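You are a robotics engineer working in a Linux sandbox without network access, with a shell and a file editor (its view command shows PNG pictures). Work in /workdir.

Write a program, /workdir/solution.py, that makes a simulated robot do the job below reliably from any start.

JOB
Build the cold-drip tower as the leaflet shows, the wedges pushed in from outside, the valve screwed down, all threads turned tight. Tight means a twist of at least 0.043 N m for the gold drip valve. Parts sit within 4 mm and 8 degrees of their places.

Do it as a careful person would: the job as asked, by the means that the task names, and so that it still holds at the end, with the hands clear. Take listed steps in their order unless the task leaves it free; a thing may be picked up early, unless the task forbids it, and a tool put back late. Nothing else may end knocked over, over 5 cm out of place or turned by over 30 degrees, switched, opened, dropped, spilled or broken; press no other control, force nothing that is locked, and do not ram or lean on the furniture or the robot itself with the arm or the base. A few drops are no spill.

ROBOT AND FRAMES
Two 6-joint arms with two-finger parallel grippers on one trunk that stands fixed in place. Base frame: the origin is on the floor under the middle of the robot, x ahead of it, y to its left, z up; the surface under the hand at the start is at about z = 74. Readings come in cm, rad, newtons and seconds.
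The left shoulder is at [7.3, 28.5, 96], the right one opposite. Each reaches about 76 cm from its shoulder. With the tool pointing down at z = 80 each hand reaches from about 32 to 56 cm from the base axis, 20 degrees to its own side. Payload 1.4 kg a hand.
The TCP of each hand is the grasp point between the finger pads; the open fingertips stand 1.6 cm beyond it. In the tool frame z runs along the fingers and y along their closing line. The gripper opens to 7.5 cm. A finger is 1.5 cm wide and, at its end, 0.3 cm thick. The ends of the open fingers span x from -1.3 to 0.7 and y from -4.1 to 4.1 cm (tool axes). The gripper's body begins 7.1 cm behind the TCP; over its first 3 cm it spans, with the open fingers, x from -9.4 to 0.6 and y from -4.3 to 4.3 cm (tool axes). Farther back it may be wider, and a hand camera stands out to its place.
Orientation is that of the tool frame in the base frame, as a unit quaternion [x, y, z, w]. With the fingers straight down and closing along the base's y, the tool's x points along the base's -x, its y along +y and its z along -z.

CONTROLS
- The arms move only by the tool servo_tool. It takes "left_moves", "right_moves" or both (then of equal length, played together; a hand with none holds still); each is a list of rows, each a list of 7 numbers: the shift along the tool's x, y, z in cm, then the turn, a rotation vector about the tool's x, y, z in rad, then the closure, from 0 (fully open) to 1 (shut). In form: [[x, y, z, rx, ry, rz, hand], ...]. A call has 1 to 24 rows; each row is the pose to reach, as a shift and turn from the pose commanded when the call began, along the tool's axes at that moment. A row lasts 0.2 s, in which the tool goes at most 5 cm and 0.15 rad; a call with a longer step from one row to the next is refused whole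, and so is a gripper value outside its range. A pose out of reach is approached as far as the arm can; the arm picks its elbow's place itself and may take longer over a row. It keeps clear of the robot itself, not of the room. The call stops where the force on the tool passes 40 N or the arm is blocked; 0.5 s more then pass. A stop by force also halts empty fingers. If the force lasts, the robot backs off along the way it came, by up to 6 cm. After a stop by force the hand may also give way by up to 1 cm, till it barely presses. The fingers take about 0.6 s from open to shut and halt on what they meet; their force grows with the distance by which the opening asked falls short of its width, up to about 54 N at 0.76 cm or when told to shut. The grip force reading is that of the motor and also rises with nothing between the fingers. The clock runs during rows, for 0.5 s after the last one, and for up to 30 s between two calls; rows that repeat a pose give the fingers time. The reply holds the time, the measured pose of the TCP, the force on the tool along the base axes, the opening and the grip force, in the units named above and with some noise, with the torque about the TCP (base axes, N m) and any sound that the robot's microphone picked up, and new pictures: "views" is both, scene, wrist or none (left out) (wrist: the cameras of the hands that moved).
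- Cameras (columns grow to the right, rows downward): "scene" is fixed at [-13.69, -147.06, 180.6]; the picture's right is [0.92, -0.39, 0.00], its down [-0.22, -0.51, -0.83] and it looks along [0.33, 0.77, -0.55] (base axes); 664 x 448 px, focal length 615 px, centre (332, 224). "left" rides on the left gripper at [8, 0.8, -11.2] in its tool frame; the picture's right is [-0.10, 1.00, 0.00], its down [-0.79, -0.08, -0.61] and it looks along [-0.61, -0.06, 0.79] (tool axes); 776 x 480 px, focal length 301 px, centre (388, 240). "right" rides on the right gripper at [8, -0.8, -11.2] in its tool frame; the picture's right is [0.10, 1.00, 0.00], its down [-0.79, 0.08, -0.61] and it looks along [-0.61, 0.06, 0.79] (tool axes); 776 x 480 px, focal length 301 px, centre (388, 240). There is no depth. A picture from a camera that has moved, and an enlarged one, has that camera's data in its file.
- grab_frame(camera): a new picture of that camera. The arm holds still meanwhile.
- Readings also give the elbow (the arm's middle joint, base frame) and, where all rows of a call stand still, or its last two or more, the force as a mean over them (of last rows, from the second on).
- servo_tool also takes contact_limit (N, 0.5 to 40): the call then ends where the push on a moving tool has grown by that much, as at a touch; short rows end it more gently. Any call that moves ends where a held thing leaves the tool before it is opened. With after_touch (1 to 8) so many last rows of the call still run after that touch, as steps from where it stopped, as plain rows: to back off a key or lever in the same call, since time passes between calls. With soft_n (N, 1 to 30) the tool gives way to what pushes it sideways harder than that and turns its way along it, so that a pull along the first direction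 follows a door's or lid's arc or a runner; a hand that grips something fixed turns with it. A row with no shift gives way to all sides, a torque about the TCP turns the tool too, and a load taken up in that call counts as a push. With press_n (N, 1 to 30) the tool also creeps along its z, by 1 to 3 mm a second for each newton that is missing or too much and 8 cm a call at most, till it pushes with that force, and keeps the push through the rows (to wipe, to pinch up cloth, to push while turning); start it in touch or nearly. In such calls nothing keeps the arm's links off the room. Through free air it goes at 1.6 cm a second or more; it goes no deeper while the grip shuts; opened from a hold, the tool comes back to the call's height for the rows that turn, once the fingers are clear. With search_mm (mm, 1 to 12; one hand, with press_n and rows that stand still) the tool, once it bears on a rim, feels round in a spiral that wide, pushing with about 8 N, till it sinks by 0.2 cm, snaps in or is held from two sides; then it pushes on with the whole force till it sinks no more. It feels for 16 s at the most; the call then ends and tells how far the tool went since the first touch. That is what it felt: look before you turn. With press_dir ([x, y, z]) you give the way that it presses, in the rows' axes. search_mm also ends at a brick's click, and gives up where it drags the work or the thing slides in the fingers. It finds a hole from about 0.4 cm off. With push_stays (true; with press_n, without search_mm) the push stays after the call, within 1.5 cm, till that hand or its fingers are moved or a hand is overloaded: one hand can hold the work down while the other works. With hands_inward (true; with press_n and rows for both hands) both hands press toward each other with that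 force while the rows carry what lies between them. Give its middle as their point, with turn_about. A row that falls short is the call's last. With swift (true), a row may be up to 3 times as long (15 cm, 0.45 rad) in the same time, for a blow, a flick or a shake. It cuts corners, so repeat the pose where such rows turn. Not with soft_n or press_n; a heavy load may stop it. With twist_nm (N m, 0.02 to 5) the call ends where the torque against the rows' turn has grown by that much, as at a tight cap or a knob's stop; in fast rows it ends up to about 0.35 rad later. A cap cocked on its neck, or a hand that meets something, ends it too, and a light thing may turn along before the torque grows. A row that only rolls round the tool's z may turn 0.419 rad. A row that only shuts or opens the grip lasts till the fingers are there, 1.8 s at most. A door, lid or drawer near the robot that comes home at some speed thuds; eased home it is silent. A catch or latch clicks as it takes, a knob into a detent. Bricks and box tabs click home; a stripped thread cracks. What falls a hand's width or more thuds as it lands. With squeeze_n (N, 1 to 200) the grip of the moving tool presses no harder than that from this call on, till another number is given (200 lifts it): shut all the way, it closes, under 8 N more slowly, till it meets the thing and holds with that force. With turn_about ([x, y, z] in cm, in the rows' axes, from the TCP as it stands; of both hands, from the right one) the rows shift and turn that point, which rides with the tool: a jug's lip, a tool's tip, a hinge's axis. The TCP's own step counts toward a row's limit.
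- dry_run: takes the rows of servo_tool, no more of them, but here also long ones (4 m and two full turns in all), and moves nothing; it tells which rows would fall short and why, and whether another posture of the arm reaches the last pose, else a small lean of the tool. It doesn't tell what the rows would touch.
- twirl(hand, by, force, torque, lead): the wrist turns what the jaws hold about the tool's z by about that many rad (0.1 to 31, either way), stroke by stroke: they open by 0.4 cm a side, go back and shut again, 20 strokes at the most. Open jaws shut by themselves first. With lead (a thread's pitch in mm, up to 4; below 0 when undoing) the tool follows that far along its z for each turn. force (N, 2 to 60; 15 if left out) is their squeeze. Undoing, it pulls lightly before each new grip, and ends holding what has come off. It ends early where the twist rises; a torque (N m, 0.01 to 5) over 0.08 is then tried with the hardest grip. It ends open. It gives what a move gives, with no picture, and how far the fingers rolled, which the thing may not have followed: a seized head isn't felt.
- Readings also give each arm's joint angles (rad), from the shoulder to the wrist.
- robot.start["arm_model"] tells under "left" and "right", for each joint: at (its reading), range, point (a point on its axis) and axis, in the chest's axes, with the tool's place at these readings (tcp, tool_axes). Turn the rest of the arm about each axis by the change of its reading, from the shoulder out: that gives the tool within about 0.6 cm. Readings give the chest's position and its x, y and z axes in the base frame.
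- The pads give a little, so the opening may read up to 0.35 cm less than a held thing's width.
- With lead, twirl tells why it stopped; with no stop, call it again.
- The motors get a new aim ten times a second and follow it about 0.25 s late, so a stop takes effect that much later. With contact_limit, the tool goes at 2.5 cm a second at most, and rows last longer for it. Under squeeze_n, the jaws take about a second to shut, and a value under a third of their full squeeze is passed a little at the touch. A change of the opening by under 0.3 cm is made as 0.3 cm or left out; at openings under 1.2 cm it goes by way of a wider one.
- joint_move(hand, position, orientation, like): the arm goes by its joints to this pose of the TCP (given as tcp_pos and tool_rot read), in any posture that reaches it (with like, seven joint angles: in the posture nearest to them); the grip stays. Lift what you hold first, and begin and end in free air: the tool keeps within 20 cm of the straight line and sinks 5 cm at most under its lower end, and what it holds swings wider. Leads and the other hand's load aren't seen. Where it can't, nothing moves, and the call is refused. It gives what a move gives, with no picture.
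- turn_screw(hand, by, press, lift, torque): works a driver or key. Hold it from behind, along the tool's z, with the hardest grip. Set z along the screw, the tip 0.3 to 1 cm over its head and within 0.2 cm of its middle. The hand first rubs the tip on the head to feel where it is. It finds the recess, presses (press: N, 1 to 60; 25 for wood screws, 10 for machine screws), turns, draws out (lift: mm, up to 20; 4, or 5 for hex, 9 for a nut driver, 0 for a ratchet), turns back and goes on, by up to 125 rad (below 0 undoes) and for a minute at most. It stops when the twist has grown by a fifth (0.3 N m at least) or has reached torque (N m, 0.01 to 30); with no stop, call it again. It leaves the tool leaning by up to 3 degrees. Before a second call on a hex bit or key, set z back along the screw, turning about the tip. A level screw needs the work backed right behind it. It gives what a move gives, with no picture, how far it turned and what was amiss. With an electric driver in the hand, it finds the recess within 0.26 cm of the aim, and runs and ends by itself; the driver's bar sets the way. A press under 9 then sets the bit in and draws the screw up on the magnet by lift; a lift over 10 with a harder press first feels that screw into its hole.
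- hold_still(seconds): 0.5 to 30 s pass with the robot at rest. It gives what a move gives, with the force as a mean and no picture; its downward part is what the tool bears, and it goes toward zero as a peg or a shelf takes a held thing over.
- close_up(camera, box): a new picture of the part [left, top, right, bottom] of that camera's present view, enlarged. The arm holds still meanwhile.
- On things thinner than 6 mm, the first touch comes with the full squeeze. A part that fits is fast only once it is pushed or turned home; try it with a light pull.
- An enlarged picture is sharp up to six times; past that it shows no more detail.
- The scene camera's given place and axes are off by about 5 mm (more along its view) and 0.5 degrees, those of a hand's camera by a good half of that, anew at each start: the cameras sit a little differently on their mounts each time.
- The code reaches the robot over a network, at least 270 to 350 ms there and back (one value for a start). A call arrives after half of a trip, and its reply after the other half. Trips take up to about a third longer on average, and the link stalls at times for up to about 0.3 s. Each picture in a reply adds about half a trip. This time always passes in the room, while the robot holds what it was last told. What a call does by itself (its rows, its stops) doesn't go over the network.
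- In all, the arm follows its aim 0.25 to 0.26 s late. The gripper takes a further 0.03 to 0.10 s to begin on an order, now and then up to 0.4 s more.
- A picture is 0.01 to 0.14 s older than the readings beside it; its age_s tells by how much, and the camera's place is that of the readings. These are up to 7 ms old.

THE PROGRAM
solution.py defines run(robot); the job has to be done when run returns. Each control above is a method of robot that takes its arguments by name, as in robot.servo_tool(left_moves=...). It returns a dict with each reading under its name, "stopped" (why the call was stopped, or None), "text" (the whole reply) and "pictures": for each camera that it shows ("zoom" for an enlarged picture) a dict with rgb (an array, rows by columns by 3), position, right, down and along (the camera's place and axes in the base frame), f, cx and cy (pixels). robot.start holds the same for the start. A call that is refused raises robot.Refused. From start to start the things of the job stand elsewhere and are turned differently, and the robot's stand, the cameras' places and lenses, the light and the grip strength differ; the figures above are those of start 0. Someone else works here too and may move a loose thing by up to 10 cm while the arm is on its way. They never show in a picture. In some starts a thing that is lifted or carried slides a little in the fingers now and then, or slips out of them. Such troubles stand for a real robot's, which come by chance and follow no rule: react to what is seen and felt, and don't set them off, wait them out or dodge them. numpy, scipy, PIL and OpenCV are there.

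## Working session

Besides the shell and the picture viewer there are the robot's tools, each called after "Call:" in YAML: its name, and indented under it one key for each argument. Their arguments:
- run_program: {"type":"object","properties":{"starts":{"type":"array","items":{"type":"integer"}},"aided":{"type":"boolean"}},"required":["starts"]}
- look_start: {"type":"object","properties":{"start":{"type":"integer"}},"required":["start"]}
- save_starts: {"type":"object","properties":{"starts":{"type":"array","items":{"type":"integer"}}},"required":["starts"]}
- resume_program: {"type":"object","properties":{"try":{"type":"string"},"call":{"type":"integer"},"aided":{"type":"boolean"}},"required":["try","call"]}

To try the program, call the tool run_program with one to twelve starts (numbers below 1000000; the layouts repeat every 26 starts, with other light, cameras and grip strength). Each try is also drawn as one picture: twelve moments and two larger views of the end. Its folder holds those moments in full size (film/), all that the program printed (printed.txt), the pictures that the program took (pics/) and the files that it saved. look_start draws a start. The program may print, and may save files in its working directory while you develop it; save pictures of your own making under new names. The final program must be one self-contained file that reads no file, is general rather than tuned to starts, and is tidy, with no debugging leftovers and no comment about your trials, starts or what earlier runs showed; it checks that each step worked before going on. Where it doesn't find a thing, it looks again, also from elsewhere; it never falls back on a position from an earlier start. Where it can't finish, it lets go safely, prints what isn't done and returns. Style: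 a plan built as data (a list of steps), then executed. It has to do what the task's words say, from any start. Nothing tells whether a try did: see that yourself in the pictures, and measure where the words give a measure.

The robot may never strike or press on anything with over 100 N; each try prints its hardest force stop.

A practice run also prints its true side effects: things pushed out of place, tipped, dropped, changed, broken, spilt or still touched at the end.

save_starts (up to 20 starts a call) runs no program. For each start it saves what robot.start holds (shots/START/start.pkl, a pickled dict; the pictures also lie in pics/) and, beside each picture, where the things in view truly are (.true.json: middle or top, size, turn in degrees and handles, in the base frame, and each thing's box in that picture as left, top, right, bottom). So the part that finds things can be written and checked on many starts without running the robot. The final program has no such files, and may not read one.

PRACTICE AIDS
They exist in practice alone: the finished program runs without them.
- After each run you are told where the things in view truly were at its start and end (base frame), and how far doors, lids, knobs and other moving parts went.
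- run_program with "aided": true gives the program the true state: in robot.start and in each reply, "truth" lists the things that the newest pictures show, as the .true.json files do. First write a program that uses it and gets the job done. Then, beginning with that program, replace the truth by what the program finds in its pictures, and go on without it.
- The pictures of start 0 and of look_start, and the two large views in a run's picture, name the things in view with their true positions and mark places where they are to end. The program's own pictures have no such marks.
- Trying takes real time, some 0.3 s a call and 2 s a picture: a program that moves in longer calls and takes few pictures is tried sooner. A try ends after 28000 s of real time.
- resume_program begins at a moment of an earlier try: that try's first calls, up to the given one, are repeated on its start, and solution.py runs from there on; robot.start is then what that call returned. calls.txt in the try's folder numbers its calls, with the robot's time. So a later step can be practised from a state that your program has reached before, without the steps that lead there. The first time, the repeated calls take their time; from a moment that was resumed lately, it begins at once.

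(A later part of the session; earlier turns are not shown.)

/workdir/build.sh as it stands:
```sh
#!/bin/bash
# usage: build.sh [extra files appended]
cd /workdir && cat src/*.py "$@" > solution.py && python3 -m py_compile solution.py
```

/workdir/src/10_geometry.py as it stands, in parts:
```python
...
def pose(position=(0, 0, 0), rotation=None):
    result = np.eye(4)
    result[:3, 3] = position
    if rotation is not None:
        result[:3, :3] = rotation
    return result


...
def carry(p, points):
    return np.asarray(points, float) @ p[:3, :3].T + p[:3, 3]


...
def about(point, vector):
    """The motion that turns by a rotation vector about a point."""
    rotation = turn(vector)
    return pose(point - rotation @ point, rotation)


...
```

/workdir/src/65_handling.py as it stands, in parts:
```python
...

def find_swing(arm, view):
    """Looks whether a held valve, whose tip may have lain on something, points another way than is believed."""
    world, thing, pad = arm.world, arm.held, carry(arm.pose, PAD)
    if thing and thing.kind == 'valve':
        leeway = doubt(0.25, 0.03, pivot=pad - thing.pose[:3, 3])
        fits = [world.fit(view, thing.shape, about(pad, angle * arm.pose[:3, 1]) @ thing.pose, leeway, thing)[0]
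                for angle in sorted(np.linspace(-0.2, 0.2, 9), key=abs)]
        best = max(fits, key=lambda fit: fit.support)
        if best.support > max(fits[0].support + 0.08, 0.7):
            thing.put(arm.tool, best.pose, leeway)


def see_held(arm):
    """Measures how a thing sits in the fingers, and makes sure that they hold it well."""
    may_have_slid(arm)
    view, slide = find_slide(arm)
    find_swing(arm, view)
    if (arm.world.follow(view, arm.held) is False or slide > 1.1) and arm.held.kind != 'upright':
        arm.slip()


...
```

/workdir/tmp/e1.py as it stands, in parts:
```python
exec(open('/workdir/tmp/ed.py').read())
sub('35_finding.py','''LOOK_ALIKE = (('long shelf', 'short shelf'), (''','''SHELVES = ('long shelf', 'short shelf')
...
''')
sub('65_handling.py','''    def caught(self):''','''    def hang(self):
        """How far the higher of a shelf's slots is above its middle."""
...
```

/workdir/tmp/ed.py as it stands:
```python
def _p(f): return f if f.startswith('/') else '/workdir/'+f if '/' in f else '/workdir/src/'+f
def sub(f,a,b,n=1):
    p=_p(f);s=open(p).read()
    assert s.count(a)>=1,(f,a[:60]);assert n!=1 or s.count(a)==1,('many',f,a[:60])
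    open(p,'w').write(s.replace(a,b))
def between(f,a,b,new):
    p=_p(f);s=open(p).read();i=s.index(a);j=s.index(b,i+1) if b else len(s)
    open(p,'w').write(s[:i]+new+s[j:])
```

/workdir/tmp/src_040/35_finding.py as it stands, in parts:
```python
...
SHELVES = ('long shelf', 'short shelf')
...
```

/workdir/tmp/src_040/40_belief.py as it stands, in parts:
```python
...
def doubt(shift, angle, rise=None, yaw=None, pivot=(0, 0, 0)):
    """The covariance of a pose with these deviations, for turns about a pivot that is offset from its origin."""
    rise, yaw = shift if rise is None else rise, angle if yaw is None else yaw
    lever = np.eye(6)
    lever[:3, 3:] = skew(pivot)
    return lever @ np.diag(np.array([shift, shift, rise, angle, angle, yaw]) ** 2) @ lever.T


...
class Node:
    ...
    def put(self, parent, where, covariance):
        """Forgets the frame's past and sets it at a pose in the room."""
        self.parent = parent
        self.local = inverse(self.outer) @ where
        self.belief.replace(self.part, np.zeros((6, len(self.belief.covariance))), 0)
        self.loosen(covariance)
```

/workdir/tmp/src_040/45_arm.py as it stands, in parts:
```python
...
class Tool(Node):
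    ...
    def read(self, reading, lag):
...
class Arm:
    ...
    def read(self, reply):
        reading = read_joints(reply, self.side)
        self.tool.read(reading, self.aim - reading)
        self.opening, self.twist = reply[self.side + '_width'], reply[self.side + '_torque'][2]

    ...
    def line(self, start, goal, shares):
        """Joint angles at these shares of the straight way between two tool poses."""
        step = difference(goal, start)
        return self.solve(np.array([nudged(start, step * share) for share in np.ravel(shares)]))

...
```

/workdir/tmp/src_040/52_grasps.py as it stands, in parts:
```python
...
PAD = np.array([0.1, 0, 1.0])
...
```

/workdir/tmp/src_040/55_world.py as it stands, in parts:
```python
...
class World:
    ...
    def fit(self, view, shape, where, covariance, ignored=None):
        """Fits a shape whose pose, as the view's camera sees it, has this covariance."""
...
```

```bash
cd /workdir && cat > tmp/p.py <<'EOF'
exec(open('/workdir/tmp/ed.py').read())
between('65_handling.py','def find_swing','def see_held','''def find_swing(arm, view):
    """Looks whether a long thing has swung about the fingers' closing line."""
    def fit_at(angle):
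        return arm.world.fit(view, thing.shape, about(pad, angle * arm.pose[:3, 1]) @ thing.pose, leeway, thing)[0]

    thing, pad = arm.held, carry(arm.pose, PAD)
    if thing and thing.kind in ('valve', 'base', *SHELVES):
        leeway = doubt(0.25, 0.03, pivot=pad - thing.pose[:3, 3])
        needed = max(fit_at(0.0).support + 0.08, 0.75)
        best = max(map(fit_at, np.linspace(-0.24, 0.24, 13) if needed < 0.9 else [0.0]), key=lambda fit: fit.support)
        if best.support > needed and best.length > 8:
            thing.put(arm.tool, best.pose, leeway)


''')
EOF
python3 tmp/p.py; sed -n '/STEP short shelf/,/STEP brewing/p' runs/040_start52/log.txt | cut -c1-190 | awk 'NR<30 || !/steer/' | head -60; sed -n '/STEP collar/,/STEP short/p' runs/040_start58/log.txt | cut -c1-190 | grep -v "steer . tool"
```

```text
 586  945.5 STEP short shelf
 586  945.5 PICK short shelf right cost 4.27 tilt 50 [29.5  20.08 75.78]
 598  975.2   steer r tool z6.14 [0.9 2.5 1.1] [ 5 -1  7] x0.5 F [-2.9, -5.5, 3.5] w 7.28  r:res30! r:lon95 r:rac97 r:wed78 r:sho93 r:sho84
 600  978.8   steer r tool z4.42 [-1.2  1.4  0.3] [1 3 8] x0.5 F [-2.4, -4.4, 2.7] w 7.28  r:sho81
 602  982.3   steer r tool z3.08 [-0.7 -0.  -0.5] [2 7 7] x0.4 F [-2.2, -4.9, 3.4] w 7.28  r:sho71
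 605  988.1   held [-0.17  0.73  0.02 -8.44 -2.55 -2.03] w 5.74
 605  988.1 PLACE short shelf
 623 1012.9   cams [[21.0, -31.0, 104.0], [20.0, 8.0, 113.0]]
 628 1018.9   steer r short shelf z26.15 [ 2.  -0.7 -3.9] [ 0  2 -5] x1.0 F [3.3, 0.3, 2.5] w 5.74  r:upr- r:upr90 r:sho81 l:upr85 l:upr- l:sho88 l:upr88 l:upr94 l:sho85
 633 1024.1   steer r short shelf z24.66 [-0.2  1.1 -2. ] [3 4 0] x1.2 F [3.6, 0.1, 3.0] w 5.74  r:upr- r:upr- r:sho93 l:upr100 l:upr- l:sho91 l:upr- l:upr100 l:sho84
 638 1029.0   steer r short shelf z24.50 [ 0.7 -0.9 -0.5] [-6 -9 -3] x1.0 F [-0.2, 0.8, 1.0] w 5.74 60 r:upr- r:upr- r:sho87 l:upr98 l:upr- l:sho90 l:upr- l:upr99 l:sho85
 643 1034.2   DROP short shelf True gate 12.6 out 12.19 [ 1.3 -1.3] 96 l:upr- l:sho89 l:upr- l:upr94 l:sho86
 648 1039.0   steer r short shelf z22.77 [-1.   0.6 -0.2] [6 5 1] x0.6 F [3.2, -1.8, 2.6] w 5.74 7 r:upr64 r:upr- r:sho76 l:upr89 l:upr- l:sho86 l:upr- l:upr86 l:sho90
 653 1044.1   steer r short shelf z21.26 [ 0.1 -0.   0.9] [-1 -4  3] x0.9 F [0.6, 1.5, 2.9] w 5.74 0 r:upr92 r:upr- r:sho96 l:upr79 l:upr- l:sho88 l:upr- l:upr91 l:sho90
 658 1049.0   steer r short shelf z21.51 [-0.1  0.3 -1.6] [ 3 -7 -2] x0.8 F [2.2, 1.9, 2.1] w 5.74 1 r:upr68 r:upr- r:sho65 l:upr83 l:upr- l:sho89 l:upr- l:upr91 l:sho92
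 668 1059.2   DROP short shelf False gate 9.5 out 9.62 [ 1.6 -1.8] - l:sho88 l:upr- l:upr8! l:upr89 l:sho90
 673 1064.1   steer r short shelf z21.46 [-1.9  0.8 -1.1] [ -4   0 -20] x1.8 F [2.4, 0.2, 1.4] w 5.74 0 r:upr92 r:upr- r:sho72 l:upr83 l:upr- l:sho85 l:upr- l:upr83 l:sho90
 678 1069.5   steer r short shelf z21.32 [-0.3  0.1  0.3] [ 2 -5  5] x0.4 F [2.8, -1.5, 1.1] w 5.74 4 r:upr86 r:upr- r:sho91 l:upr81 l:upr- l:sho89 l:upr- l:upr84 l:sho90
 688 1079.8   DROP short shelf False gate 9.5 out 9.58 [-0.8  0.4] 82 l:upr- l:sho88 l:upr- l:upr86 l:sho89
 693 1084.6   steer r short shelf z21.02 [0.3 1.7 3.2] [ 4 -4  4] x1.7 F [3.7, -3.2, 0.4] w 5.74 5 r:upr85 r:upr- r:sho71 l:upr82 l:upr- l:sho88 l:upr- l:upr89 l:sho90
 698 1089.5   steer r short shelf z21.03 [0.4 1.5 3.1] [ 3 -4  3] x1.6 F [1.1, -0.8, -4.0] w 5.74 1 r:upr85 r:upr- r:sho74 l:upr82 l:upr- l:sho87 l:upr- l:upr89 l:sho90
 703 1094.3   steer r short shelf z21.04 [0.5 1.4 3.1] [ 2 -5  3] x1.5 F [-0.7, -0.8, -3.9] w 5.74 7 r:upr87 r:upr- r:sho78 l:upr84 l:upr- l:sho87 l:upr- l:upr88 l:sho88
 708 1099.2   steer r short shelf z21.30 [1.4 0.6 0.5] [ 7 -4  7] x1.4 F [0.9, -2.2, -2.3] w 5.74 6 r:upr87 r:upr- r:sho59 l:upr83 l:upr- l:sho86 l:upr- l:upr86 l:sho89
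 713 1104.0   steer r short shelf z21.32 [1.9 0.  0.3] [ 9 -4  5] x1.9 F [-1.7, -1.1, -1.7] w 5.74 2 r:upr89 r:upr- r:sho69 l:upr84 l:upr- l:sho88 l:upr- l:upr86 l:sho88
 718 1109.0   steer r short shelf z21.30 [1.8 0.1 0.4] [10 -3  5] x1.8 F [-4.9, -1.3, -2.7] w 5.74 4 r:upr85 r:upr- r:sho75 l:upr84 l:upr- l:sho87 l:upr- l:upr86 l:sho89
 723 1113.7   steer r short shelf z21.29 [1.8 0.2 0.5] [10 -5  8] x1.7 F [-4.3, -1.5, -0.9] w 5.74 7 r:upr89 r:upr- r:sho94 l:upr84 l:upr- l:sho92 l:upr- l:upr87 l:sho90
 728 1118.7   steer r short shelf z21.26 [1.8 0.1 0.7] [ 5 -2  1] x1.8 F [-3.9, 1.3, -0.9] w 5.74 2 r:upr86 r:upr- r:sho78 l:upr85 l:upr- l:sho87 l:upr- l:upr86 l:sho89
 738 1128.8   DROP short shelf False gate 9.5 out 9.76 [1.2 0.6] 85 l:upr- l:sho87 l:upr- l:upr89 l:sho89
 743 1133.7   steer r short shelf z21.51 [-1.8 -1.5 -1.8] [  3   0 -11] x1.7 F [2.8, 1.6, -1.0] w 5.74 9 r:upr91 r:upr- r:sho65 l:upr85 l:upr- l:sho88 l:upr- l:upr86 l:sho89
 788 1177.6   DROP short shelf False gate 9.5 out 9.87 [-1.4 -1.5] 84 l:upr- l:sho87 l:upr- l:upr87 l:sho90
 803 1192.6   DROP short shelf False gate 9.5 out 9.65 [ 0.  -0.2] 83 l:upr- l:sho88 l:upr- l:upr87 l:sho90
 853 1241.2   DROP short shelf False gate 9.5 out 9.78 [-0.2  1.8] 5 l:upr- l:sho88 l:upr96 l:upr83 l:sho91
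 903 1291.5   DROP short shelf False gate 9.5 out 9.49 [-2.9 -1.9] 81 l:upr- l:sho86 l:upr- l:upr82 l:sho91
 953 1343.8   DROP short shelf False gate 9.5 out 10.01 [2.3 4.9] l:sho87 l:upr86 l:upr24! l:upr90 l:sho90
 953 1343.8 TROUBLE the short shelf does not go into its place
 957 1357.3 PLACE short shelf
 975 1383.5   cams [[21.0, -27.0, 103.0], [30.0, 12.0, 112.0]]
 995 1405.0   DROP short shelf True gate 12.6 out 12.21 [-0.7  0.1] 95 l:upr- l:sho90 l:upr- l:upr95 l:sho82
1030 1439.5   DROP short shelf False gate 9.5 out 9.56 [-2.6  0.9] 77 l:upr- l:sho93 l:upr- l:upr90 l:sho91
1040 1449.6   DROP short shelf True gate 9.5 out 9.25 [ 0.3 -0.6] 77 l:upr- l:sho91 l:upr- l:upr90 l:sho92
1067 1481.3   check [ 0.   0.5 -1.   4.6 -5.9  3.4] l:sho93 l:upr- l:upr94 l:sho93
1068 1485.4 SNAP short shelf cpu 222
1068 1485.4 STEP brewing glass
 449  686.4 STEP collar
 449  686.4 PICK collar right cost 1.88 tilt 28 [ 47.92 -23.78  74.96]
 459  703.8 TROUBLE the collar is not where it was
 472  715.3   searched right [ 46. -19. 101.] missing ['collar'] unsure [('collar', [38.0, -21.0])]
 483  715.3   searched scene [ 27.  -3. 190.] missing ['collar'] unsure [('collar', [39.0, -21.0])]
 483  715.3 PICK collar right cost 1.87 tilt 28 [ 38.52 -21.23  74.95]
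 501  759.4   held [ 0.25  0.02  0.45 -1.2   3.05  0.19] w 4.69
 501  759.4 PLACE collar
 515  790.4   cams [[37.0, 12.0, 110.0], [21.0, 38.0, 93.0]]
 519  799.2   steer r collar z9.65 [-0.2  0.3  2.1] [ 0 -3  0] x0.5 F [0.9, 0.1, 1.9] w 4.69 :sta84 r:car79 r:col100 l:car79 l:col79 r:car- r:col99 l:car62 l:col61
 522  802.5   steer r collar z8.25 [0.  0.8 3. ] [ 3 -3  1] x1.5 F [0.6, -0.1, 2.5] w 4.69  r:car- r:col98 l:car62 l:col72
 525  805.7   steer r collar z8.07 [-0.5  1.   4.8] [-1 -6  0] x2.4 F [2.9, 10.0, -1.6] w 4.69  r:car- r:col98 l:car72 l:col60
 528  809.0   steer r collar z8.61 [ 1.2 -2.  -0.6] [-16 -16 -14] x2.7 F [4.8, 9.5, -0.5] w 4.69  r:car- r:col85 l:car67 l:col61
 531  812.4   steer r collar z8.66 [ 0.4  0.1 -1.1] [-12  -5  -4] x0.6 F [-1.4, -4.9, 1.3] w 4.69  r:car- r:col98 l:car73 l:col65
 534  815.9   DROP collar True gate 0.8 out 0.35 [1.5 2.1]  r:car- r:col89 l:car67 l:col59
 537  819.5   steer r collar z7.27 [0.3 2.3 1. ] [  3  -5 -12] x1.5 F [0.5, 0.8, 1.6] w 4.69  r:car- r:col85 l:car81 l:col59
 541  825.0 TROUBLE the collar does not sit in its place
 541  825.0   check [ -1.4   3.9   2.2  -0.1  -2.2 -12.6] :car42 r:col91 l:car77 l:col67
 545  836.9 PICK collar left cost 2.41 tilt 15 [35.55 11.62 82.09]
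 570  891.5   held [ 0.19  0.04  0.1   0.34 -2.71 -2.74] w 4.61
 570  891.5 PLACE collar
 580  903.2   cams [[36.0, 13.0, 99.0], [16.0, -10.0, 99.0]]
 583  908.3   steer l collar z9.69 [ 0.1 -0.4  1.2] [-14   5  -9] x0.3 F [10.5, -3.1, -1.1] w 4.61 :bas84 l:car54 l:col89 r:car46 r:col74 l:car80 l:col84 r:car57 r:col71
 586  911.6   steer l collar z8.77 [ 0.3  0.8 -2.9] [ 5 -1  2] x1.8 F [-0.1, -0.5, 3.2] w 4.61  l:car72 l:col84 r:car77 r:col65
 589  915.1   steer l collar z8.71 [-0.5 -0.4 -2.2] [12  1 19] x1.1 F [-6.6, 1.2, 0.6] w 4.61  l:car79 l:col85 r:car75 r:col74
 592  918.8   steer l collar z8.47 [-0.3 -0.8  0.4] [-2 -5 -9] x1.1 F [-7.0, 1.6, 0.6] w 4.61  l:car92 l:col84 r:car81 r:col73
 595  922.1   steer l collar z8.48 [-0.3 -0.5  0.4] [  3  -7 -10] x0.7 F [-3.0, 1.6, -0.2] w 4.61  l:car88 l:col85 r:car81 r:col73
 598  925.7   DROP collar True gate 0.8 out 0.54 [-0.  -0.7]  l:car96 l:col85 r:car84 r:col75
 601  929.2   steer l collar z7.33 [1.1 0.  0.2] [ -1  -9 -27] x0.8 F [4.0, -1.5, 1.7] w 4.61  l:car88 l:col83 r:car86 r:col71
 607  939.2   check [  1.    0.1   0.1  -6.9   4.2 -27.4] l:car- l:col89 r:car84 r:col72
 608  941.6 SNAP collar cpu 193
 608  941.6 STEP short shelf
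```

```bash
cd /workdir && ./build.sh exp/h.py && python3 tmp/dry.py 9 11 2>&1 | tail; rm -rf tmp/src_041 && cp -r src tmp/src_041; rm -rf runs/037_*/pics runs/038_*/pics
```

```text
9: robot 1702s pics 548 cpu 131s []
11: robot 1883s pics 588 cpu 83s []
```

Call:
run_program:
  starts: [20,21,22,23,24,25,35,61,63,54]

```text
start 20: the program ran to its end; ended at 354 s after 213 calls; force stops 0; side effects: none; picture: runs/041_start20/film.png
truly, at the start (base frame, cm): walnut tower base middle [54.6, -6.6, 75.0], turned -32.0 degrees; walnut upright middle [55.7, 36.9, 86.3], turned -100.0 degrees; bamboo wedge middle [37.8, -4.0, 74.9], turned 117.0 degrees; walnut upright middle [54.2, 28.0, 86.3], turned -100.0 degrees; bamboo wedge middle [62.2, -24.9, 74.9], turned -10.0 degrees; short walnut shelf middle [30.8, 35.4, 75.3], turned -124.0 degrees; long walnut shelf middle [41.8, 9.4, 74.6], turned -3.0 degrees; gold drip dish middle [30.3, -18.3, 74.7], turned -151.0 degrees; small glass carafe middle [40.0, -44.4, 77.1], turned -178.0 degrees; white carafe collar middle [31.7, -8.5, 74.9], turned -177.0 degrees; short brewing glass middle [40.4, -24.0, 76.6], turned -169.0 degrees; steel tea basket middle [39.7, -33.9, 76.3], turned 38.0 degrees; white drip spreader middle [63.8, -34.9, 75.0], turned -168.0 degrees; tall blue water glass middle [53.6, -21.0, 77.7], turned -90.0 degrees; round walnut lid middle [49.7, -30.9, 74.8], turned -110.0 degrees; gold drip valve middle [32.3, -26.6, 74.8], turned -139.0 degrees
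truly, at the end (base frame, cm): walnut tower base middle [40.8, 6.4, 75.0], turned -29.0 degrees; walnut upright middle [55.7, 36.9, 86.3], turned -100.0 degrees; bamboo wedge middle [37.8, -4.0, 74.9], turned 117.0 degrees; walnut upright middle [54.2, 28.0, 86.3], turned -100.0 degrees; bamboo wedge middle [62.2, -24.9, 74.9], turned -10.0 degrees; short walnut shelf middle [30.8, 35.4, 75.3], turned -124.0 degrees; long walnut shelf middle [55.8, 12.2, 74.6], turned -60.0 degrees; gold drip dish middle [30.3, -18.3, 74.7], turned -151.0 degrees; small glass carafe middle [40.0, -44.4, 77.1], turned -178.0 degrees; white carafe collar middle [31.7, -8.5, 74.9], turned -177.0 degrees; short brewing glass middle [40.4, -24.0, 76.6], turned -169.0 degrees; steel tea basket middle [39.7, -33.9, 76.3], turned 38.0 degrees; white drip spreader middle [63.8, -34.9, 75.0], turned -168.0 degrees; tall blue water glass middle [53.6, -21.0, 77.7], turned -90.0 degrees; round walnut lid middle [49.7, -30.9, 74.8], turned -110.0 degrees; gold drip valve middle [32.3, -26.6, 74.8], turned -139.0 degrees
set the base: the rack has been moved
first upright: the left arm cannot reach there
first upright: no hand can bring the upright to its place
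first upright: no hand can bring the upright to its place
first upright: no hand can bring the upright to its place
first upright: no hand can bring the upright to its place
first upright: no hand can bring the upright to its place
first upright: no hand can bring the upright to its place
Not done: first upright, second upright, dish, carafe, collar, short shelf, brewing glass, basket, spreader, long shelf, first wedge, press the first wedge home, second wedge, press the second wedge home, blue glass, lid, valve, screw the valve down, see to the first wedge, see to the second wedge

start 21: the program ran to its end; ended at 897 s after 585 calls; force stops 0; side effects: none; picture: runs/041_start21/film.png
truly, at the start (base frame, cm): walnut tower base middle [33.1, -5.6, 75.0], turned 161.0 degrees; walnut upright middle [45.6, 24.0, 86.3], turned -84.0 degrees; bamboo wedge middle [19.8, 11.4, 74.9], turned -60.0 degrees; walnut upright middle [46.5, 15.0, 86.3], turned -84.0 degrees; bamboo wedge middle [37.6, -23.2, 74.9], turned -104.0 degrees; short walnut shelf middle [21.6, 30.8, 75.4], turned -124.0 degrees; long walnut shelf middle [34.7, 23.9, 75.8], turned -90.0 degrees; gold drip dish middle [24.5, -48.1, 74.7], turned -180.0 degrees; small glass carafe middle [28.0, -22.4, 77.1], turned -137.0 degrees; white carafe collar middle [29.1, -38.2, 74.9], turned -65.0 degrees; short brewing glass middle [19.1, -39.8, 76.6], turned -98.0 degrees; steel tea basket middle [49.9, -5.2, 76.3], turned -169.0 degrees; white drip spreader middle [47.1, -19.7, 75.0], turned 128.0 degrees; tall blue water glass middle [42.2, -33.0, 77.7], turned 77.0 degrees; round walnut lid middle [51.2, -30.3, 74.8], turned 179.0 degrees; gold drip valve middle [24.3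, -33.1, 74.8], turned -160.0 degrees
truly, at the end (base frame, cm): walnut tower base middle [33.2, -1.6, 75.0], turned -160.0 degrees; walnut upright middle [26.4, -4.1, 86.3], turned -160.0 degrees; bamboo wedge middle [19.8, 11.4, 74.9], turned -60.0 degrees; walnut upright middle [39.9, 0.9, 86.3], turned -161.0 degrees; bamboo wedge middle [37.6, -23.2, 74.9], turned -104.0 degrees; long walnut shelf middle [34.7, 23.9, 75.8], turned -90.0 degrees; gold drip dish middle [33.1, -1.6, 76.2], turned -162.0 degrees; small glass carafe middle [33.0, -1.8, 79.0], turned -116.0 degrees; white carafe collar middle [32.9, -1.8, 82.1], turned -47.0 degrees; short brewing glass middle [19.1, -39.8, 76.6], turned -98.0 degrees; steel tea basket middle [49.9, -5.2, 76.3], turned -169.0 degrees; white drip spreader middle [47.1, -19.7, 75.0], turned 128.0 degrees; tall blue water glass middle [42.2, -33.0, 77.7], turned 77.0 degrees; round walnut lid middle [51.2, -30.3, 74.8], turned 179.0 degrees; gold drip valve middle [24.3, -33.1, 74.8], turned -160.0 degrees; beech valve rest middle [43.6, -44.0, 78.1], turned -90.0 degrees
short shelf: no hand can bring the short shelf to its place
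short shelf: no hand can bring the short shelf to its place
short shelf: no hand can bring the short shelf to its place
short shelf: no hand can bring the short shelf to its place
short shelf: no hand can bring the short shelf to its place
short shelf: no hand can bring the short shelf to its place
short shelf: no hand can bring the short shelf to its place
Not done: short shelf, brewing glass, basket, spreader, long shelf, first wedge, press the first wedge home, second wedge, press the second wedge home, blue glass, lid, valve, screw the valve down, see to the first wedge, see to the second wedge

start 22: the program ran to its end; ended at 2724 s after 1249 calls; force stops 0; side effects: dt upright1 on the floor; picture: runs/041_start22/film.png
truly, at the start (base frame, cm): walnut tower base middle [51.2, 4.3, 75.0], turned -92.0 degrees; walnut upright middle [65.7, 36.8, 86.3], turned -114.0 degrees; bamboo wedge middle [37.1, 20.9, 74.9], turned -36.0 degrees; walnut upright middle [62.0, 28.6, 86.3], turned -114.0 degrees; bamboo wedge middle [38.8, 6.3, 74.9], turned 144.0 degrees; short walnut shelf middle [36.5, 33.9, 75.8], turned 94.0 degrees; long walnut shelf middle [48.8, 33.5, 75.8], turned -80.0 degrees; gold drip dish middle [40.9, -45.1, 74.7], turned -34.0 degrees; small glass carafe middle [48.2, -14.4, 77.1], turned -89.0 degrees; white carafe collar middle [41.1, -31.2, 74.9], turned 168.0 degrees; short brewing glass middle [63.0, -0.5, 76.6], turned 53.0 degrees; steel tea basket middle [80.3, -17.4, 76.3], turned -144.0 degrees; white drip spreader middle [39.9, -5.4, 75.0], turned -90.0 degrees; tall blue water glass middle [64.8, 15.9, 77.7], turned 24.0 degrees; round walnut lid middle [66.6, -44.5, 74.8], turned -97.0 degrees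; gold drip valve middle [50.3, -33.8, 74.8], turned 141.0 degrees
truly, at the end (base frame, cm): walnut tower base middle [37.7, -4.8, 75.0], turned -91.0 degrees; walnut upright middle [37.6, -12.0, 86.3], turned -90.0 degrees; bamboo wedge middle [37.1, 20.9, 74.9], turned -36.0 degrees; walnut upright middle [27.2, -23.3, 0.6], turned -8.0 degrees; bamboo wedge middle [46.7, -41.8, 74.9], turned -59.0 degrees; short walnut shelf middle [36.5, 33.9, 75.8], turned 94.0 degrees; long walnut shelf middle [48.8, 33.5, 75.8], turned -80.0 degrees; gold drip dish middle [40.9, -45.1, 74.7], turned -34.0 degrees; small glass carafe middle [48.2, -14.4, 77.1], turned -89.0 degrees; white carafe collar middle [41.1, -31.2, 74.9], turned 168.0 degrees; short brewing glass middle [63.0, -0.5, 76.6], turned 53.0 degrees; steel tea basket middle [80.3, -17.4, 76.3], turned -144.0 degrees; white drip spreader middle [55.6, -42.1, 75.0], turned -105.0 degrees; tall blue water glass middle [64.8, 15.9, 77.7], turned 24.0 degrees; round walnut lid middle [66.6, -44.5, 74.8], turned -97.0 degrees; gold drip valve middle [50.3, -33.8, 74.8], turned 141.0 degrees
set the base: the dish has been moved
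set the base: the wedge is not where it was
set the base: the short shelf has been moved
first upright: the upright is not to be seen in its place
second upright: the upright is not to be seen
second upright: the upright is not to be seen
second upright: the upright is not to be seen
second upright: the upright is not to be seen
second upright: the upright is not to be seen
second upright: the upright is not to be seen
second upright: the upright is not to be seen
Not done: second upright, dish, carafe, collar, short shelf, brewing glass, basket, spreader, long shelf, first wedge, press the first wedge home, second wedge, press the second wedge home, blue glass, lid, valve, screw the valve down, see to the first wedge, see to the second wedge

start 23: the program ran to its end; ended at 1300 s after 931 calls; force stops 0; side effects: none; picture: runs/041_start23/film.png
truly, at the start (base frame, cm): walnut tower base middle [46.4, -2.0, 75.0], turned 159.0 degrees; walnut upright middle [56.9, 32.7, 86.3], turned -98.0 degrees; bamboo wedge middle [31.3, 8.0, 74.9], turned 72.0 degrees; walnut upright middle [55.6, 23.8, 86.3], turned -98.0 degrees; bamboo wedge middle [28.0, -11.4, 74.9], turned 32.0 degrees; short walnut shelf middle [29.0, 30.2, 75.6], turned -84.0 degrees; long walnut shelf middle [40.5, 25.4, 75.8], turned -81.0 degrees; gold drip dish middle [27.2, -23.9, 74.7], turned 108.0 degrees; small glass carafe middle [31.6, -40.2, 77.1], turned -2.0 degrees; white carafe collar middle [24.2, -46.3, 74.9], turned -75.0 degrees; short brewing glass middle [35.6, -20.6, 76.6], turned 82.0 degrees; steel tea basket middle [50.4, -17.1, 76.3], turned -116.0 degrees; white drip spreader middle [41.0, -52.8, 75.0], turned 79.0 degrees; tall blue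 water glass middle [56.4, -36.0, 77.7], turned -157.0 degrees; round walnut lid middle [46.5, -31.4, 74.8], turned -55.0 degrees; gold drip valve middle [28.8, -32.6, 74.8], turned 64.0 degrees
truly, at the end (base frame, cm): walnut tower base middle [42.9, -18.5, 75.0], turned -160.0 degrees; walnut upright middle [31.4, -20.1, 85.9], turned -158.0 degrees; bamboo wedge middle [31.3, 8.0, 74.9], turned 72.0 degrees; walnut upright middle [55.6, 23.4, 86.3], turned -99.0 degrees; bamboo wedge middle [28.0, -11.4, 74.9], turned 32.0 degrees; short walnut shelf middle [29.0, 30.2, 75.6], turned -84.0 degrees; long walnut shelf middle [40.5, 25.4, 75.8], turned -81.0 degrees; gold drip dish middle [27.2, -23.9, 74.7], turned 108.0 degrees; small glass carafe middle [31.6, -40.2, 77.1], turned -2.0 degrees; white carafe collar middle [24.2, -46.3, 74.9], turned -75.0 degrees; short brewing glass middle [34.0, -48.5, 76.6], turned 126.0 degrees; steel tea basket middle [57.3, -23.7, 76.3], turned -115.0 degrees; white drip spreader middle [41.0, -52.8, 75.0], turned 79.0 degrees; tall blue water glass middle [56.4, -36.0, 77.7], turned -157.0 degrees; round walnut lid middle [46.5, -31.4, 74.8], turned -55.0 degrees; gold drip valve middle [28.8, -32.6, 74.8], turned 64.0 degrees
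set the base: the basket is not where it was
set the base: the wedge is not where it was
set the base: the rack has been moved
first upright: the valve has been moved
second upright: no hand can bring the upright to its place
second upright: no hand can bring the upright to its place
second upright: no hand can bring the upright to its place
second upright: no hand can bring the upright to its place
second upright: no hand can bring the upright to its place
second upright: no hand can bring the upright to its place
second upright: no hand can bring the upright to its place
Not done: second upright, dish, carafe, collar, short shelf, brewing glass, basket, spreader, long shelf, first wedge, press the first wedge home, second wedge, press the second wedge home, blue glass, lid, valve, screw the valve down, see to the first wedge, see to the second wedge

start 24: the program ran to its end; ended at 1130 s after 742 calls; force stops 0; side effects: none; picture: runs/041_start24/film.png
truly, at the start (base frame, cm): walnut tower base middle [49.0, -7.6, 75.0], turned -93.0 degrees; walnut upright middle [44.7, 31.0, 86.3], turned -88.0 degrees; bamboo wedge middle [21.8, 15.2, 74.9], turned 163.0 degrees; walnut upright middle [44.9, 22.0, 86.3], turned -88.0 degrees; bamboo wedge middle [28.5, -4.1, 74.9], turned -70.0 degrees; short walnut shelf middle [19.1, 32.9, 75.5], turned -87.0 degrees; long walnut shelf middle [29.2, 29.5, 75.8], turned -87.0 degrees; gold drip dish middle [33.7, -16.5, 74.7], turned -49.0 degrees; small glass carafe middle [20.3, -42.1, 77.1], turned -151.0 degrees; white carafe collar middle [20.4, -7.4, 74.9], turned 19.0 degrees; short brewing glass middle [21.5, -22.9, 76.6], turned 110.0 degrees; steel tea basket middle [57.8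, -26.3, 76.3], turned 55.0 degrees; white drip spreader middle [44.8, -46.1, 75.0], turned -84.0 degrees; tall blue water glass middle [35.7, -28.5, 77.7], turned 108.0 degrees; round walnut lid middle [36.4, -1.3, 74.8], turned 149.0 degrees; gold drip valve middle [34.2, -44.9, 74.8], turned 120.0 degrees
truly, at the end (base frame, cm): walnut tower base middle [30.6, 9.1, 75.0], turned -150.0 degrees; walnut upright middle [24.3, 5.4, 86.3], turned -150.0 degrees; bamboo wedge middle [33.4, -35.9, 74.9], turned 60.0 degrees; walnut upright middle [36.8, 12.6, 86.3], turned -150.0 degrees; bamboo wedge middle [28.5, -4.1, 74.9], turned -70.0 degrees; short walnut shelf middle [19.1, 32.9, 75.5], turned -87.0 degrees; long walnut shelf middle [29.2, 29.5, 75.8], turned -87.0 degrees; gold drip dish middle [30.4, 9.0, 76.2], turned -94.0 degrees; small glass carafe middle [30.4, 8.9, 79.0], turned 134.0 degrees; white carafe collar middle [30.3, 8.8, 82.1], turned -45.0 degrees; short brewing glass middle [21.5, -22.9, 76.6], turned 110.0 degrees; steel tea basket middle [57.8, -26.3, 76.3], turned 55.0 degrees; white drip spreader middle [44.8, -46.1, 75.0], turned -84.0 degrees; tall blue water glass middle [35.7, -28.5, 77.7], turned 108.0 degrees; round walnut lid middle [36.4, -1.3, 74.8], turned 149.0 degrees; gold drip valve middle [34.2, -44.9, 74.8], turned 120.0 degrees
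set the base: the lid has been moved
set the base: the base has slipped
short shelf: no hand can bring the short shelf to its place
short shelf: no hand can bring the short shelf to its place
short shelf: no hand can bring the short shelf to its place
short shelf: no hand can bring the short shelf to its place
short shelf: no hand can bring the short shelf to its place
short shelf: no hand can bring the short shelf to its place
short shelf: no hand can bring the short shelf to its place
Not done: short shelf, brewing glass, basket, spreader, long shelf, first wedge, press the first wedge home, second wedge, press the second wedge home, blue glass, lid, valve, screw the valve down, see to the first wedge, see to the second wedge

start 25: the program ran to its end; ended at 2400 s after 1345 calls; force stops 0; side effects: none; picture: runs/041_start25/film.png
truly, at the start (base frame, cm): walnut tower base middle [56.7, -0.6, 75.0], turned -87.0 degrees; walnut upright middle [71.9, 24.9, 86.3], turned -120.0 degrees; bamboo wedge middle [26.0, -31.3, 74.9], turned -32.0 degrees; walnut upright middle [67.5, 17.0, 86.3], turned -120.0 degrees; bamboo wedge middle [24.9, 9.7, 74.9], turned -98.0 degrees; short walnut shelf middle [32.5, 10.4, 75.8], turned 85.0 degrees; long walnut shelf middle [39.6, 2.3, 75.8], turned 77.0 degrees; gold drip dish middle [35.9, -40.7, 74.7], turned -72.0 degrees; small glass carafe middle [33.1, -31.8, 77.1], turned -7.0 degrees; white carafe collar middle [37.2, -13.8, 74.9], turned -93.0 degrees; short brewing glass middle [44.1, -53.4, 76.6], turned -83.0 degrees; steel tea basket middle [54.6, -29.0, 76.3], turned -22.0 degrees; white drip spreader middle [54.5, -41.3, 75.0], turned 82.0 degrees; tall blue water glass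 middle [45.9, -19.7, 77.7], turned 2.0 degrees; round walnut lid middle [44.2, -62.7, 74.8], turned -6.0 degrees; gold drip valve middle [60.8, -54.6, 74.8], turned -23.0 degrees
truly, at the end (base frame, cm): walnut tower base middle [34.3, -16.5, 75.0], turned 0.0 degrees; walnut upright middle [41.4, -16.6, 86.3], turned 180.0 degrees; bamboo wedge middle [41.8, -16.6, 97.1], turned 0.0 degrees; walnut upright middle [27.0, -16.5, 86.3], turned 180.0 degrees; bamboo wedge middle [26.5, -16.4, 97.1], turned 179.0 degrees; short walnut shelf middle [34.2, -16.5, 86.2], turned 0.0 degrees; long walnut shelf middle [34.2, -16.5, 95.6], turned -1.0 degrees; gold drip dish middle [34.1, -16.5, 76.2], turned 16.0 degrees; small glass carafe middle [34.1, -16.4, 79.0], turned 171.0 degrees; short brewing glass middle [34.2, -16.5, 86.9], turned -54.0 degrees; steel tea basket middle [34.2, -16.4, 88.1], turned -22.0 degrees; white drip spreader middle [34.2, -16.3, 90.8], turned 142.0 degrees; tall blue water glass middle [34.1, -16.5, 97.4], turned -97.0 degrees; round walnut lid middle [34.1, -16.5, 101.3], turned -60.0 degrees; gold drip valve middle [34.1, -16.5, 99.6], turned 105.0 degrees; beech valve rest middle [53.6, -49.0, 78.1], turned -90.0 degrees

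start 35: the program ran to its end; ended at 2344 s after 1335 calls; force stops 0; side effects: none; picture: runs/041_start35/film.png
truly, at the start (base frame, cm): walnut tower base middle [31.9, 5.2, 75.0], turned -167.0 degrees; walnut upright middle [46.0, 38.3, 86.3], turned -81.0 degrees; bamboo wedge middle [17.3, 9.8, 74.9], turned 111.0 degrees; walnut upright middle [47.4, 29.4, 86.3], turned -81.0 degrees; bamboo wedge middle [28.1, -5.3, 74.9], turned 7.0 degrees; short walnut shelf middle [24.5, 27.9, 75.8], turned -98.0 degrees; long walnut shelf middle [33.4, 26.7, 75.8], turned -98.0 degrees; gold drip dish middle [22.5, -20.3, 74.7], turned -19.0 degrees; small glass carafe middle [40.2, -31.1, 77.1], turned -129.0 degrees; white carafe collar middle [30.9, -11.1, 74.9], turned -155.0 degrees; short brewing glass middle [51.3, -15.9, 76.6], turned -56.0 degrees; steel tea basket middle [54.8, -29.2, 76.3], turned 26.0 degrees; white drip spreader middle [42.5, -8.3, 75.0], turned 176.0 degrees; tall blue water glass middle [35.0, -49.7, 77.7], turned -6.0 degrees; round walnut lid middle [32.6, -22.8, 74.8], turned -84.0 degrees; gold drip valve middle [21.9, -43.1, 74.8], turned 178.0 degrees
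truly, at the end (base frame, cm): walnut tower base middle [31.9, 5.2, 75.0], turned -168.0 degrees; walnut upright middle [24.9, 3.7, 86.3], turned -168.0 degrees; bamboo wedge middle [39.3, 6.9, 97.1], turned 11.0 degrees; walnut upright middle [38.9, 6.8, 86.3], turned -168.0 degrees; bamboo wedge middle [24.4, 3.6, 97.1], turned -168.0 degrees; short walnut shelf middle [31.9, 5.2, 86.2], turned -168.0 degrees; long walnut shelf middle [31.9, 5.3, 95.6], turned 12.0 degrees; gold drip dish middle [31.8, 5.3, 76.2], turned -142.0 degrees; small glass carafe middle [31.9, 5.4, 79.0], turned 31.0 degrees; short brewing glass middle [31.9, 5.1, 86.9], turned -59.0 degrees; steel tea basket middle [31.9, 5.1, 88.1], turned 38.0 degrees; white drip spreader middle [31.8, 5.0, 90.8], turned -158.0 degrees; tall blue water glass middle [31.9, 5.4, 97.4], turned -2.0 degrees; round walnut lid middle [31.9, 5.3, 101.3], turned 145.0 degrees; gold drip valve middle [31.9, 5.4, 99.6], turned 117.0 degrees; beech shelf rest middle [28.9, 27.3, 74.6], turned -98.0 degrees

start 61: the program ran to its end; ended at 2473 s after 1575 calls; force stops 0; side effects: none; picture: runs/041_start61/film.png
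truly, at the start (base frame, cm): walnut tower base middle [31.9, 5.2, 75.0], turned -167.0 degrees; walnut upright middle [46.0, 38.3, 86.3], turned -81.0 degrees; walnut upright middle [47.4, 29.4, 86.3], turned -81.0 degrees; bamboo wedge middle [28.1, -5.3, 74.9], turned 7.0 degrees; short walnut shelf middle [24.5, 27.9, 75.8], turned -98.0 degrees; long walnut shelf middle [33.4, 26.7, 75.8], turned -98.0 degrees; gold drip dish middle [22.5, -20.3, 74.7], turned -19.0 degrees; small glass carafe middle [40.2, -31.1, 77.1], turned -129.0 degrees; white carafe collar middle [30.9, -11.1, 74.9], turned -155.0 degrees; short brewing glass middle [51.3, -15.9, 76.6], turned -56.0 degrees; steel tea basket middle [54.8, -29.2, 76.3], turned 26.0 degrees; white drip spreader middle [42.5, -8.3, 75.0], turned 176.0 degrees; tall blue water glass middle [35.0, -49.7, 77.7], turned -6.0 degrees; round walnut lid middle [32.6, -22.8, 74.8], turned -84.0 degrees; gold drip valve middle [21.9, -43.1, 74.8], turned 178.0 degrees; beech shelf rest middle [29.0, 27.3, 74.6], turned -98.0 degrees
truly, at the end (base frame, cm): walnut tower base middle [31.9, 5.3, 75.0], turned -168.0 degrees; walnut upright middle [24.9, 3.8, 86.3], turned -168.0 degrees; bamboo wedge middle [39.3, 7.0, 97.1], turned 12.0 degrees; walnut upright middle [38.9, 6.9, 86.3], turned -168.0 degrees; bamboo wedge middle [24.4, 3.7, 97.1], turned -169.0 degrees; short walnut shelf middle [31.9, 5.3, 86.2], turned -168.0 degrees; long walnut shelf middle [31.9, 5.3, 95.6], turned 12.0 degrees; short brewing glass middle [31.9, 5.2, 86.9], turned -59.0 degrees; steel tea basket middle [31.8, 5.2, 88.1], turned 39.0 degrees; white drip spreader middle [31.8, 5.2, 90.8], turned 160.0 degrees; tall blue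 water glass middle [32.0, 5.5, 97.4], turned 24.0 degrees; round walnut lid middle [32.0, 5.5, 101.3], turned 172.0 degrees; gold drip valve middle [32.0, 5.5, 99.6], turned 144.0 degrees; beech shelf rest middle [28.9, 27.3, 74.6], turned -98.0 degrees; beech valve rest middle [43.6, -39.0, 78.1], turned -90.0 degrees; beech upright rest middle [46.7, 33.8, 75.0], turned -81.0 degrees
second wedge: the valve has been moved

start 63: the program ran to its end; ended at 4302 s after 3574 calls; force stops 0; side effects: none; picture: runs/041_start63/film.png
truly, at the start (base frame, cm): walnut tower base middle [61.3, -2.2, 75.0], turned -88.0 degrees; walnut upright middle [57.6, 31.3, 86.3], turned -82.0 degrees; bamboo wedge middle [30.7, -7.1, 74.9], turned 131.0 degrees; walnut upright middle [58.8, 22.4, 86.3], turned -82.0 degrees; bamboo wedge middle [54.5, -33.7, 74.9], turned -75.0 degrees; short walnut shelf middle [34.1, 18.6, 75.6], turned -115.0 degrees; long walnut shelf middle [47.6, 20.0, 75.8], turned -90.0 degrees; gold drip dish middle [43.3, -27.7, 74.7], turned -107.0 degrees; small glass carafe middle [60.9, -52.8, 77.1], turned -131.0 degrees; white carafe collar middle [39.0, -52.6, 74.9], turned 70.0 degrees; short brewing glass middle [56.5, -25.8, 76.6], turned -138.0 degrees; steel tea basket middle [48.6, -12.1, 76.3], turned -150.0 degrees; white drip spreader middle [48.2, -44.3, 75.0], turned 13.0 degrees; tall blue water glass middle [67.3, -42.7, 77.7], turned 46.0 degrees; round walnut lid middle [80.0, -28.3, 74.8], turned -97.0 degrees; gold drip valve middle [29.7, -41.3, 74.8], turned -148.0 degrees
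truly, at the end (base frame, cm): walnut tower base middle [37.1, -5.9, 75.0], turned -120.0 degrees; walnut upright middle [33.5, -12.1, 86.3], turned -120.0 degrees; bamboo wedge middle [41.0, 0.7, 97.1], turned 60.0 degrees; walnut upright middle [40.8, 0.3, 86.3], turned -120.0 degrees; bamboo wedge middle [33.3, -12.4, 97.1], turned -120.0 degrees; short walnut shelf middle [37.2, -5.9, 86.2], turned -120.0 degrees; long walnut shelf middle [37.2, -5.9, 95.6], turned -120.0 degrees; gold drip dish middle [37.1, -6.0, 76.2], turned -33.0 degrees; small glass carafe middle [37.0, -5.9, 79.0], turned -177.0 degrees; white carafe collar middle [37.0, -5.9, 82.1], turned -11.0 degrees; short brewing glass middle [37.1, -5.9, 86.9], turned -91.0 degrees; steel tea basket middle [37.1, -5.9, 88.1], turned -135.0 degrees; white drip spreader middle [37.1, -5.9, 90.8], turned 117.0 degrees; tall blue water glass middle [70.9, -43.3, 76.8], turned 31.0 degrees; round walnut lid middle [80.0, -28.3, 74.8], turned -97.0 degrees; gold drip valve middle [29.7, -41.3, 74.8], turned -148.0 degrees
draw in what is out of reach: the spreader has been moved
dish: the collar has been moved
short shelf: the short shelf has slipped
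brewing glass: the brewing glass has slipped
brewing glass: the brewing glass has slipped
blue glass: the blue glass has slipped
blue glass: the blue glass is not to be seen
blue glass: the blue glass is not to be seen
blue glass: the blue glass is not to be seen
blue glass: the blue glass is not to be seen
blue glass: the blue glass is not to be seen
blue glass: the blue glass is not to be seen
Not done: blue glass, lid, valve, screw the valve down, see to the first wedge, see to the second wedge

start 54: the program ran to its end; ended at 2187 s after 1295 calls; force stops 0; side effects: none; picture: runs/041_start54/film.png
truly, at the start (base frame, cm): walnut tower base middle [44.8, -5.4, 75.0], turned 23.0 degrees; walnut upright middle [58.3, 18.5, 86.3], turned -91.0 degrees; bamboo wedge middle [52.1, -32.8, 74.9], turned 133.0 degrees; walnut upright middle [58.2, 9.5, 86.3], turned -91.0 degrees; bamboo wedge middle [49.9, -17.9, 74.9], turned 27.0 degrees; short walnut shelf middle [27.8, -4.4, 74.6], turned 88.0 degrees; long walnut shelf middle [36.3, 27.9, 75.3], turned -111.0 degrees; gold drip dish middle [30.0, -26.1, 74.7], turned -76.0 degrees; small glass carafe middle [51.4, -54.5, 77.1], turned -5.0 degrees; white carafe collar middle [29.7, -42.9, 74.9], turned 146.0 degrees; short brewing glass middle [39.2, -23.5, 76.6], turned -161.0 degrees; steel tea basket middle [38.4, -39.0, 76.3], turned -90.0 degrees; white drip spreader middle [49.3, -40.7, 75.0], turned 99.0 degrees; tall blue water glass middle [59.7, -23.8, 77.7], turned 91.0 degrees; round walnut lid middle [60.2, -50.4, 74.8], turned 98.0 degrees; gold drip valve middle [62.6, -42.6, 75.3], turned -171.0 degrees
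truly, at the end (base frame, cm): walnut tower base middle [35.2, -5.8, 75.0], turned -10.0 degrees; walnut upright middle [42.3, -7.1, 86.3], turned 170.0 degrees; bamboo wedge middle [27.6, -4.5, 97.1], turned 168.0 degrees; walnut upright middle [28.1, -4.5, 86.3], turned 170.0 degrees; bamboo wedge middle [42.7, -7.2, 97.1], turned -10.0 degrees; short walnut shelf middle [35.2, -5.8, 86.2], turned -10.0 degrees; long walnut shelf middle [35.2, -5.8, 95.6], turned 170.0 degrees; gold drip dish middle [35.1, -5.9, 76.2], turned 108.0 degrees; small glass carafe middle [35.0, -6.0, 79.0], turned -150.0 degrees; white carafe collar middle [35.1, -6.0, 82.1], turned -164.0 degrees; short brewing glass middle [35.1, -5.7, 86.9], turned 174.0 degrees; steel tea basket middle [35.2, -5.7, 88.1], turned -87.0 degrees; white drip spreader middle [35.1, -5.7, 90.8], turned -137.0 degrees; tall blue water glass middle [35.1, -5.8, 97.4], turned -3.0 degrees; round walnut lid middle [35.1, -5.8, 101.3], turned 18.0 degrees; gold drip valve middle [35.1, -5.8, 99.6], turned 127.0 degrees
```

```bash
cd /workdir; sed -n '/STEP choose/,$p' runs/041_start20/log.txt | cut -c1-220 | grep -v "steer . tool" | head -60
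```

```text
  90  100.6 STEP choose the site
  91  131.9 SNAP choose the site cpu 147
  91  131.9 STEP set the base
  91  131.9 PICK long shelf left cost 1.53 tilt 30 [40.96  9.3  74.62]
 107  162.6   held [ 1.85  0.04  0.43 -5.7   6.39  8.69] w 5.7
 107  162.6 PLACE the table
 116  169.5   cams [[49.0, 24.0, 85.0]]
 118  176.6   steer l long shelf z1.87 [-0.3 -1.2  1.3] [ 0 -8 -1] x0.4 F [-7.0, 0.9, 1.6] w 5.7  l:rac- l:bas80 l:wed88 l:dis94 l:val79 l:col- l:lid84 l:lon95 l:lon91
 120  179.4   steer l long shelf z0.63 [ 0.3 -0.3  0.7] [-4 -2  1] x0.4 F [0.4, 0.3, 2.7] w 5.7  l:lon92
 122  182.1   DROP long shelf True gate 0.3 out 0.19 [-0.3  0.1]  l:lon90
 125  187.1   check [-0.8 -0.6 -1.5 -2.5  3.4 -0. ]  l:lon96
 125  187.1 PICK base left cost 1.46 tilt 0 [53.79 -6.79 75.  ]
 151  230.6   held [ -1.8    0.29   2.99 -14.8   -5.76  -2.19] w 2.63
 151  230.6 PLACE the table
 156  239.8 TROUBLE the rack has been moved
 158  251.1 SNAP set the base cpu 169
 158  251.1 STEP first upright
 158  251.1 PLACE first upright
 171  266.4   cams [[22.0, 12.0, 95.0], [43.0, -16.0, 102.0]]
 175  274.6   steer l base z11.09 [-11.8 -71.2  36.4] [0 0 0] x23.7 F [-3.5, 5.9, -2.9] w 2.63 r:dis- l:bas90 l:bas91 r:bas86 r:bas86 l:bas91 l:bas91 r:bas88 r:bas88
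 179  282.3   steer l base z14.85 [-11.7 -71.3  36.4] [0 0 0] x23.7 F [-5.2, 9.5, -4.9] w 2.63  l:bas91 l:bas91 r:bas81 r:bas81
 179  282.3 TROUBLE the left arm cannot reach there
 183  293.9 PLACE first upright
 183  293.9 TROUBLE the base cannot go into its place as it is held
 183  293.9 PLACE the table
 193  304.8   cams [[27.0, 4.0, 90.0]]
 195  311.8   steer l base z2.19 [-1.3  0.2 -1.9] [-6  7 -4] x0.5 F [-3.1, 2.6, -0.5] w 2.63  l:bas86 l:lon99 l:sho95 l:res93 l:wed90 l:bas82 l:bas84
 197  314.8   steer l base z0.56 [ 0.4 -1.8  1.4] [-7 -4 -4] x0.7 F [0.0, -0.8, -0.1] w 2.63  l:bas79
 199  317.5   DROP base True gate 0.3 out 0.16 [-0.1 -3.3]  l:bas85
 202  322.3   check [-1.  -2.2 -0.6 -1.9  6.5 -5.4]  l:bas90
 202  322.3 TROUBLE no hand can bring the upright to its place
 205  331.4 TROUBLE no hand can bring the upright to its place
 207  336.7 TROUBLE no hand can bring the upright to its place
 208  339.9 TROUBLE no hand can bring the upright to its place
 208  339.9 TROUBLE no hand can bring the upright to its place
 208  339.9 TROUBLE no hand can bring the upright to its place
 209  341.7 SNAP first upright cpu 177
 209  341.7 STEP clear the left hand
 211  347.9 SNAP clear the left hand cpu 178
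 211  347.9 STEP clear the right hand
 213  354.0 SNAP clear the right hand cpu 178
```

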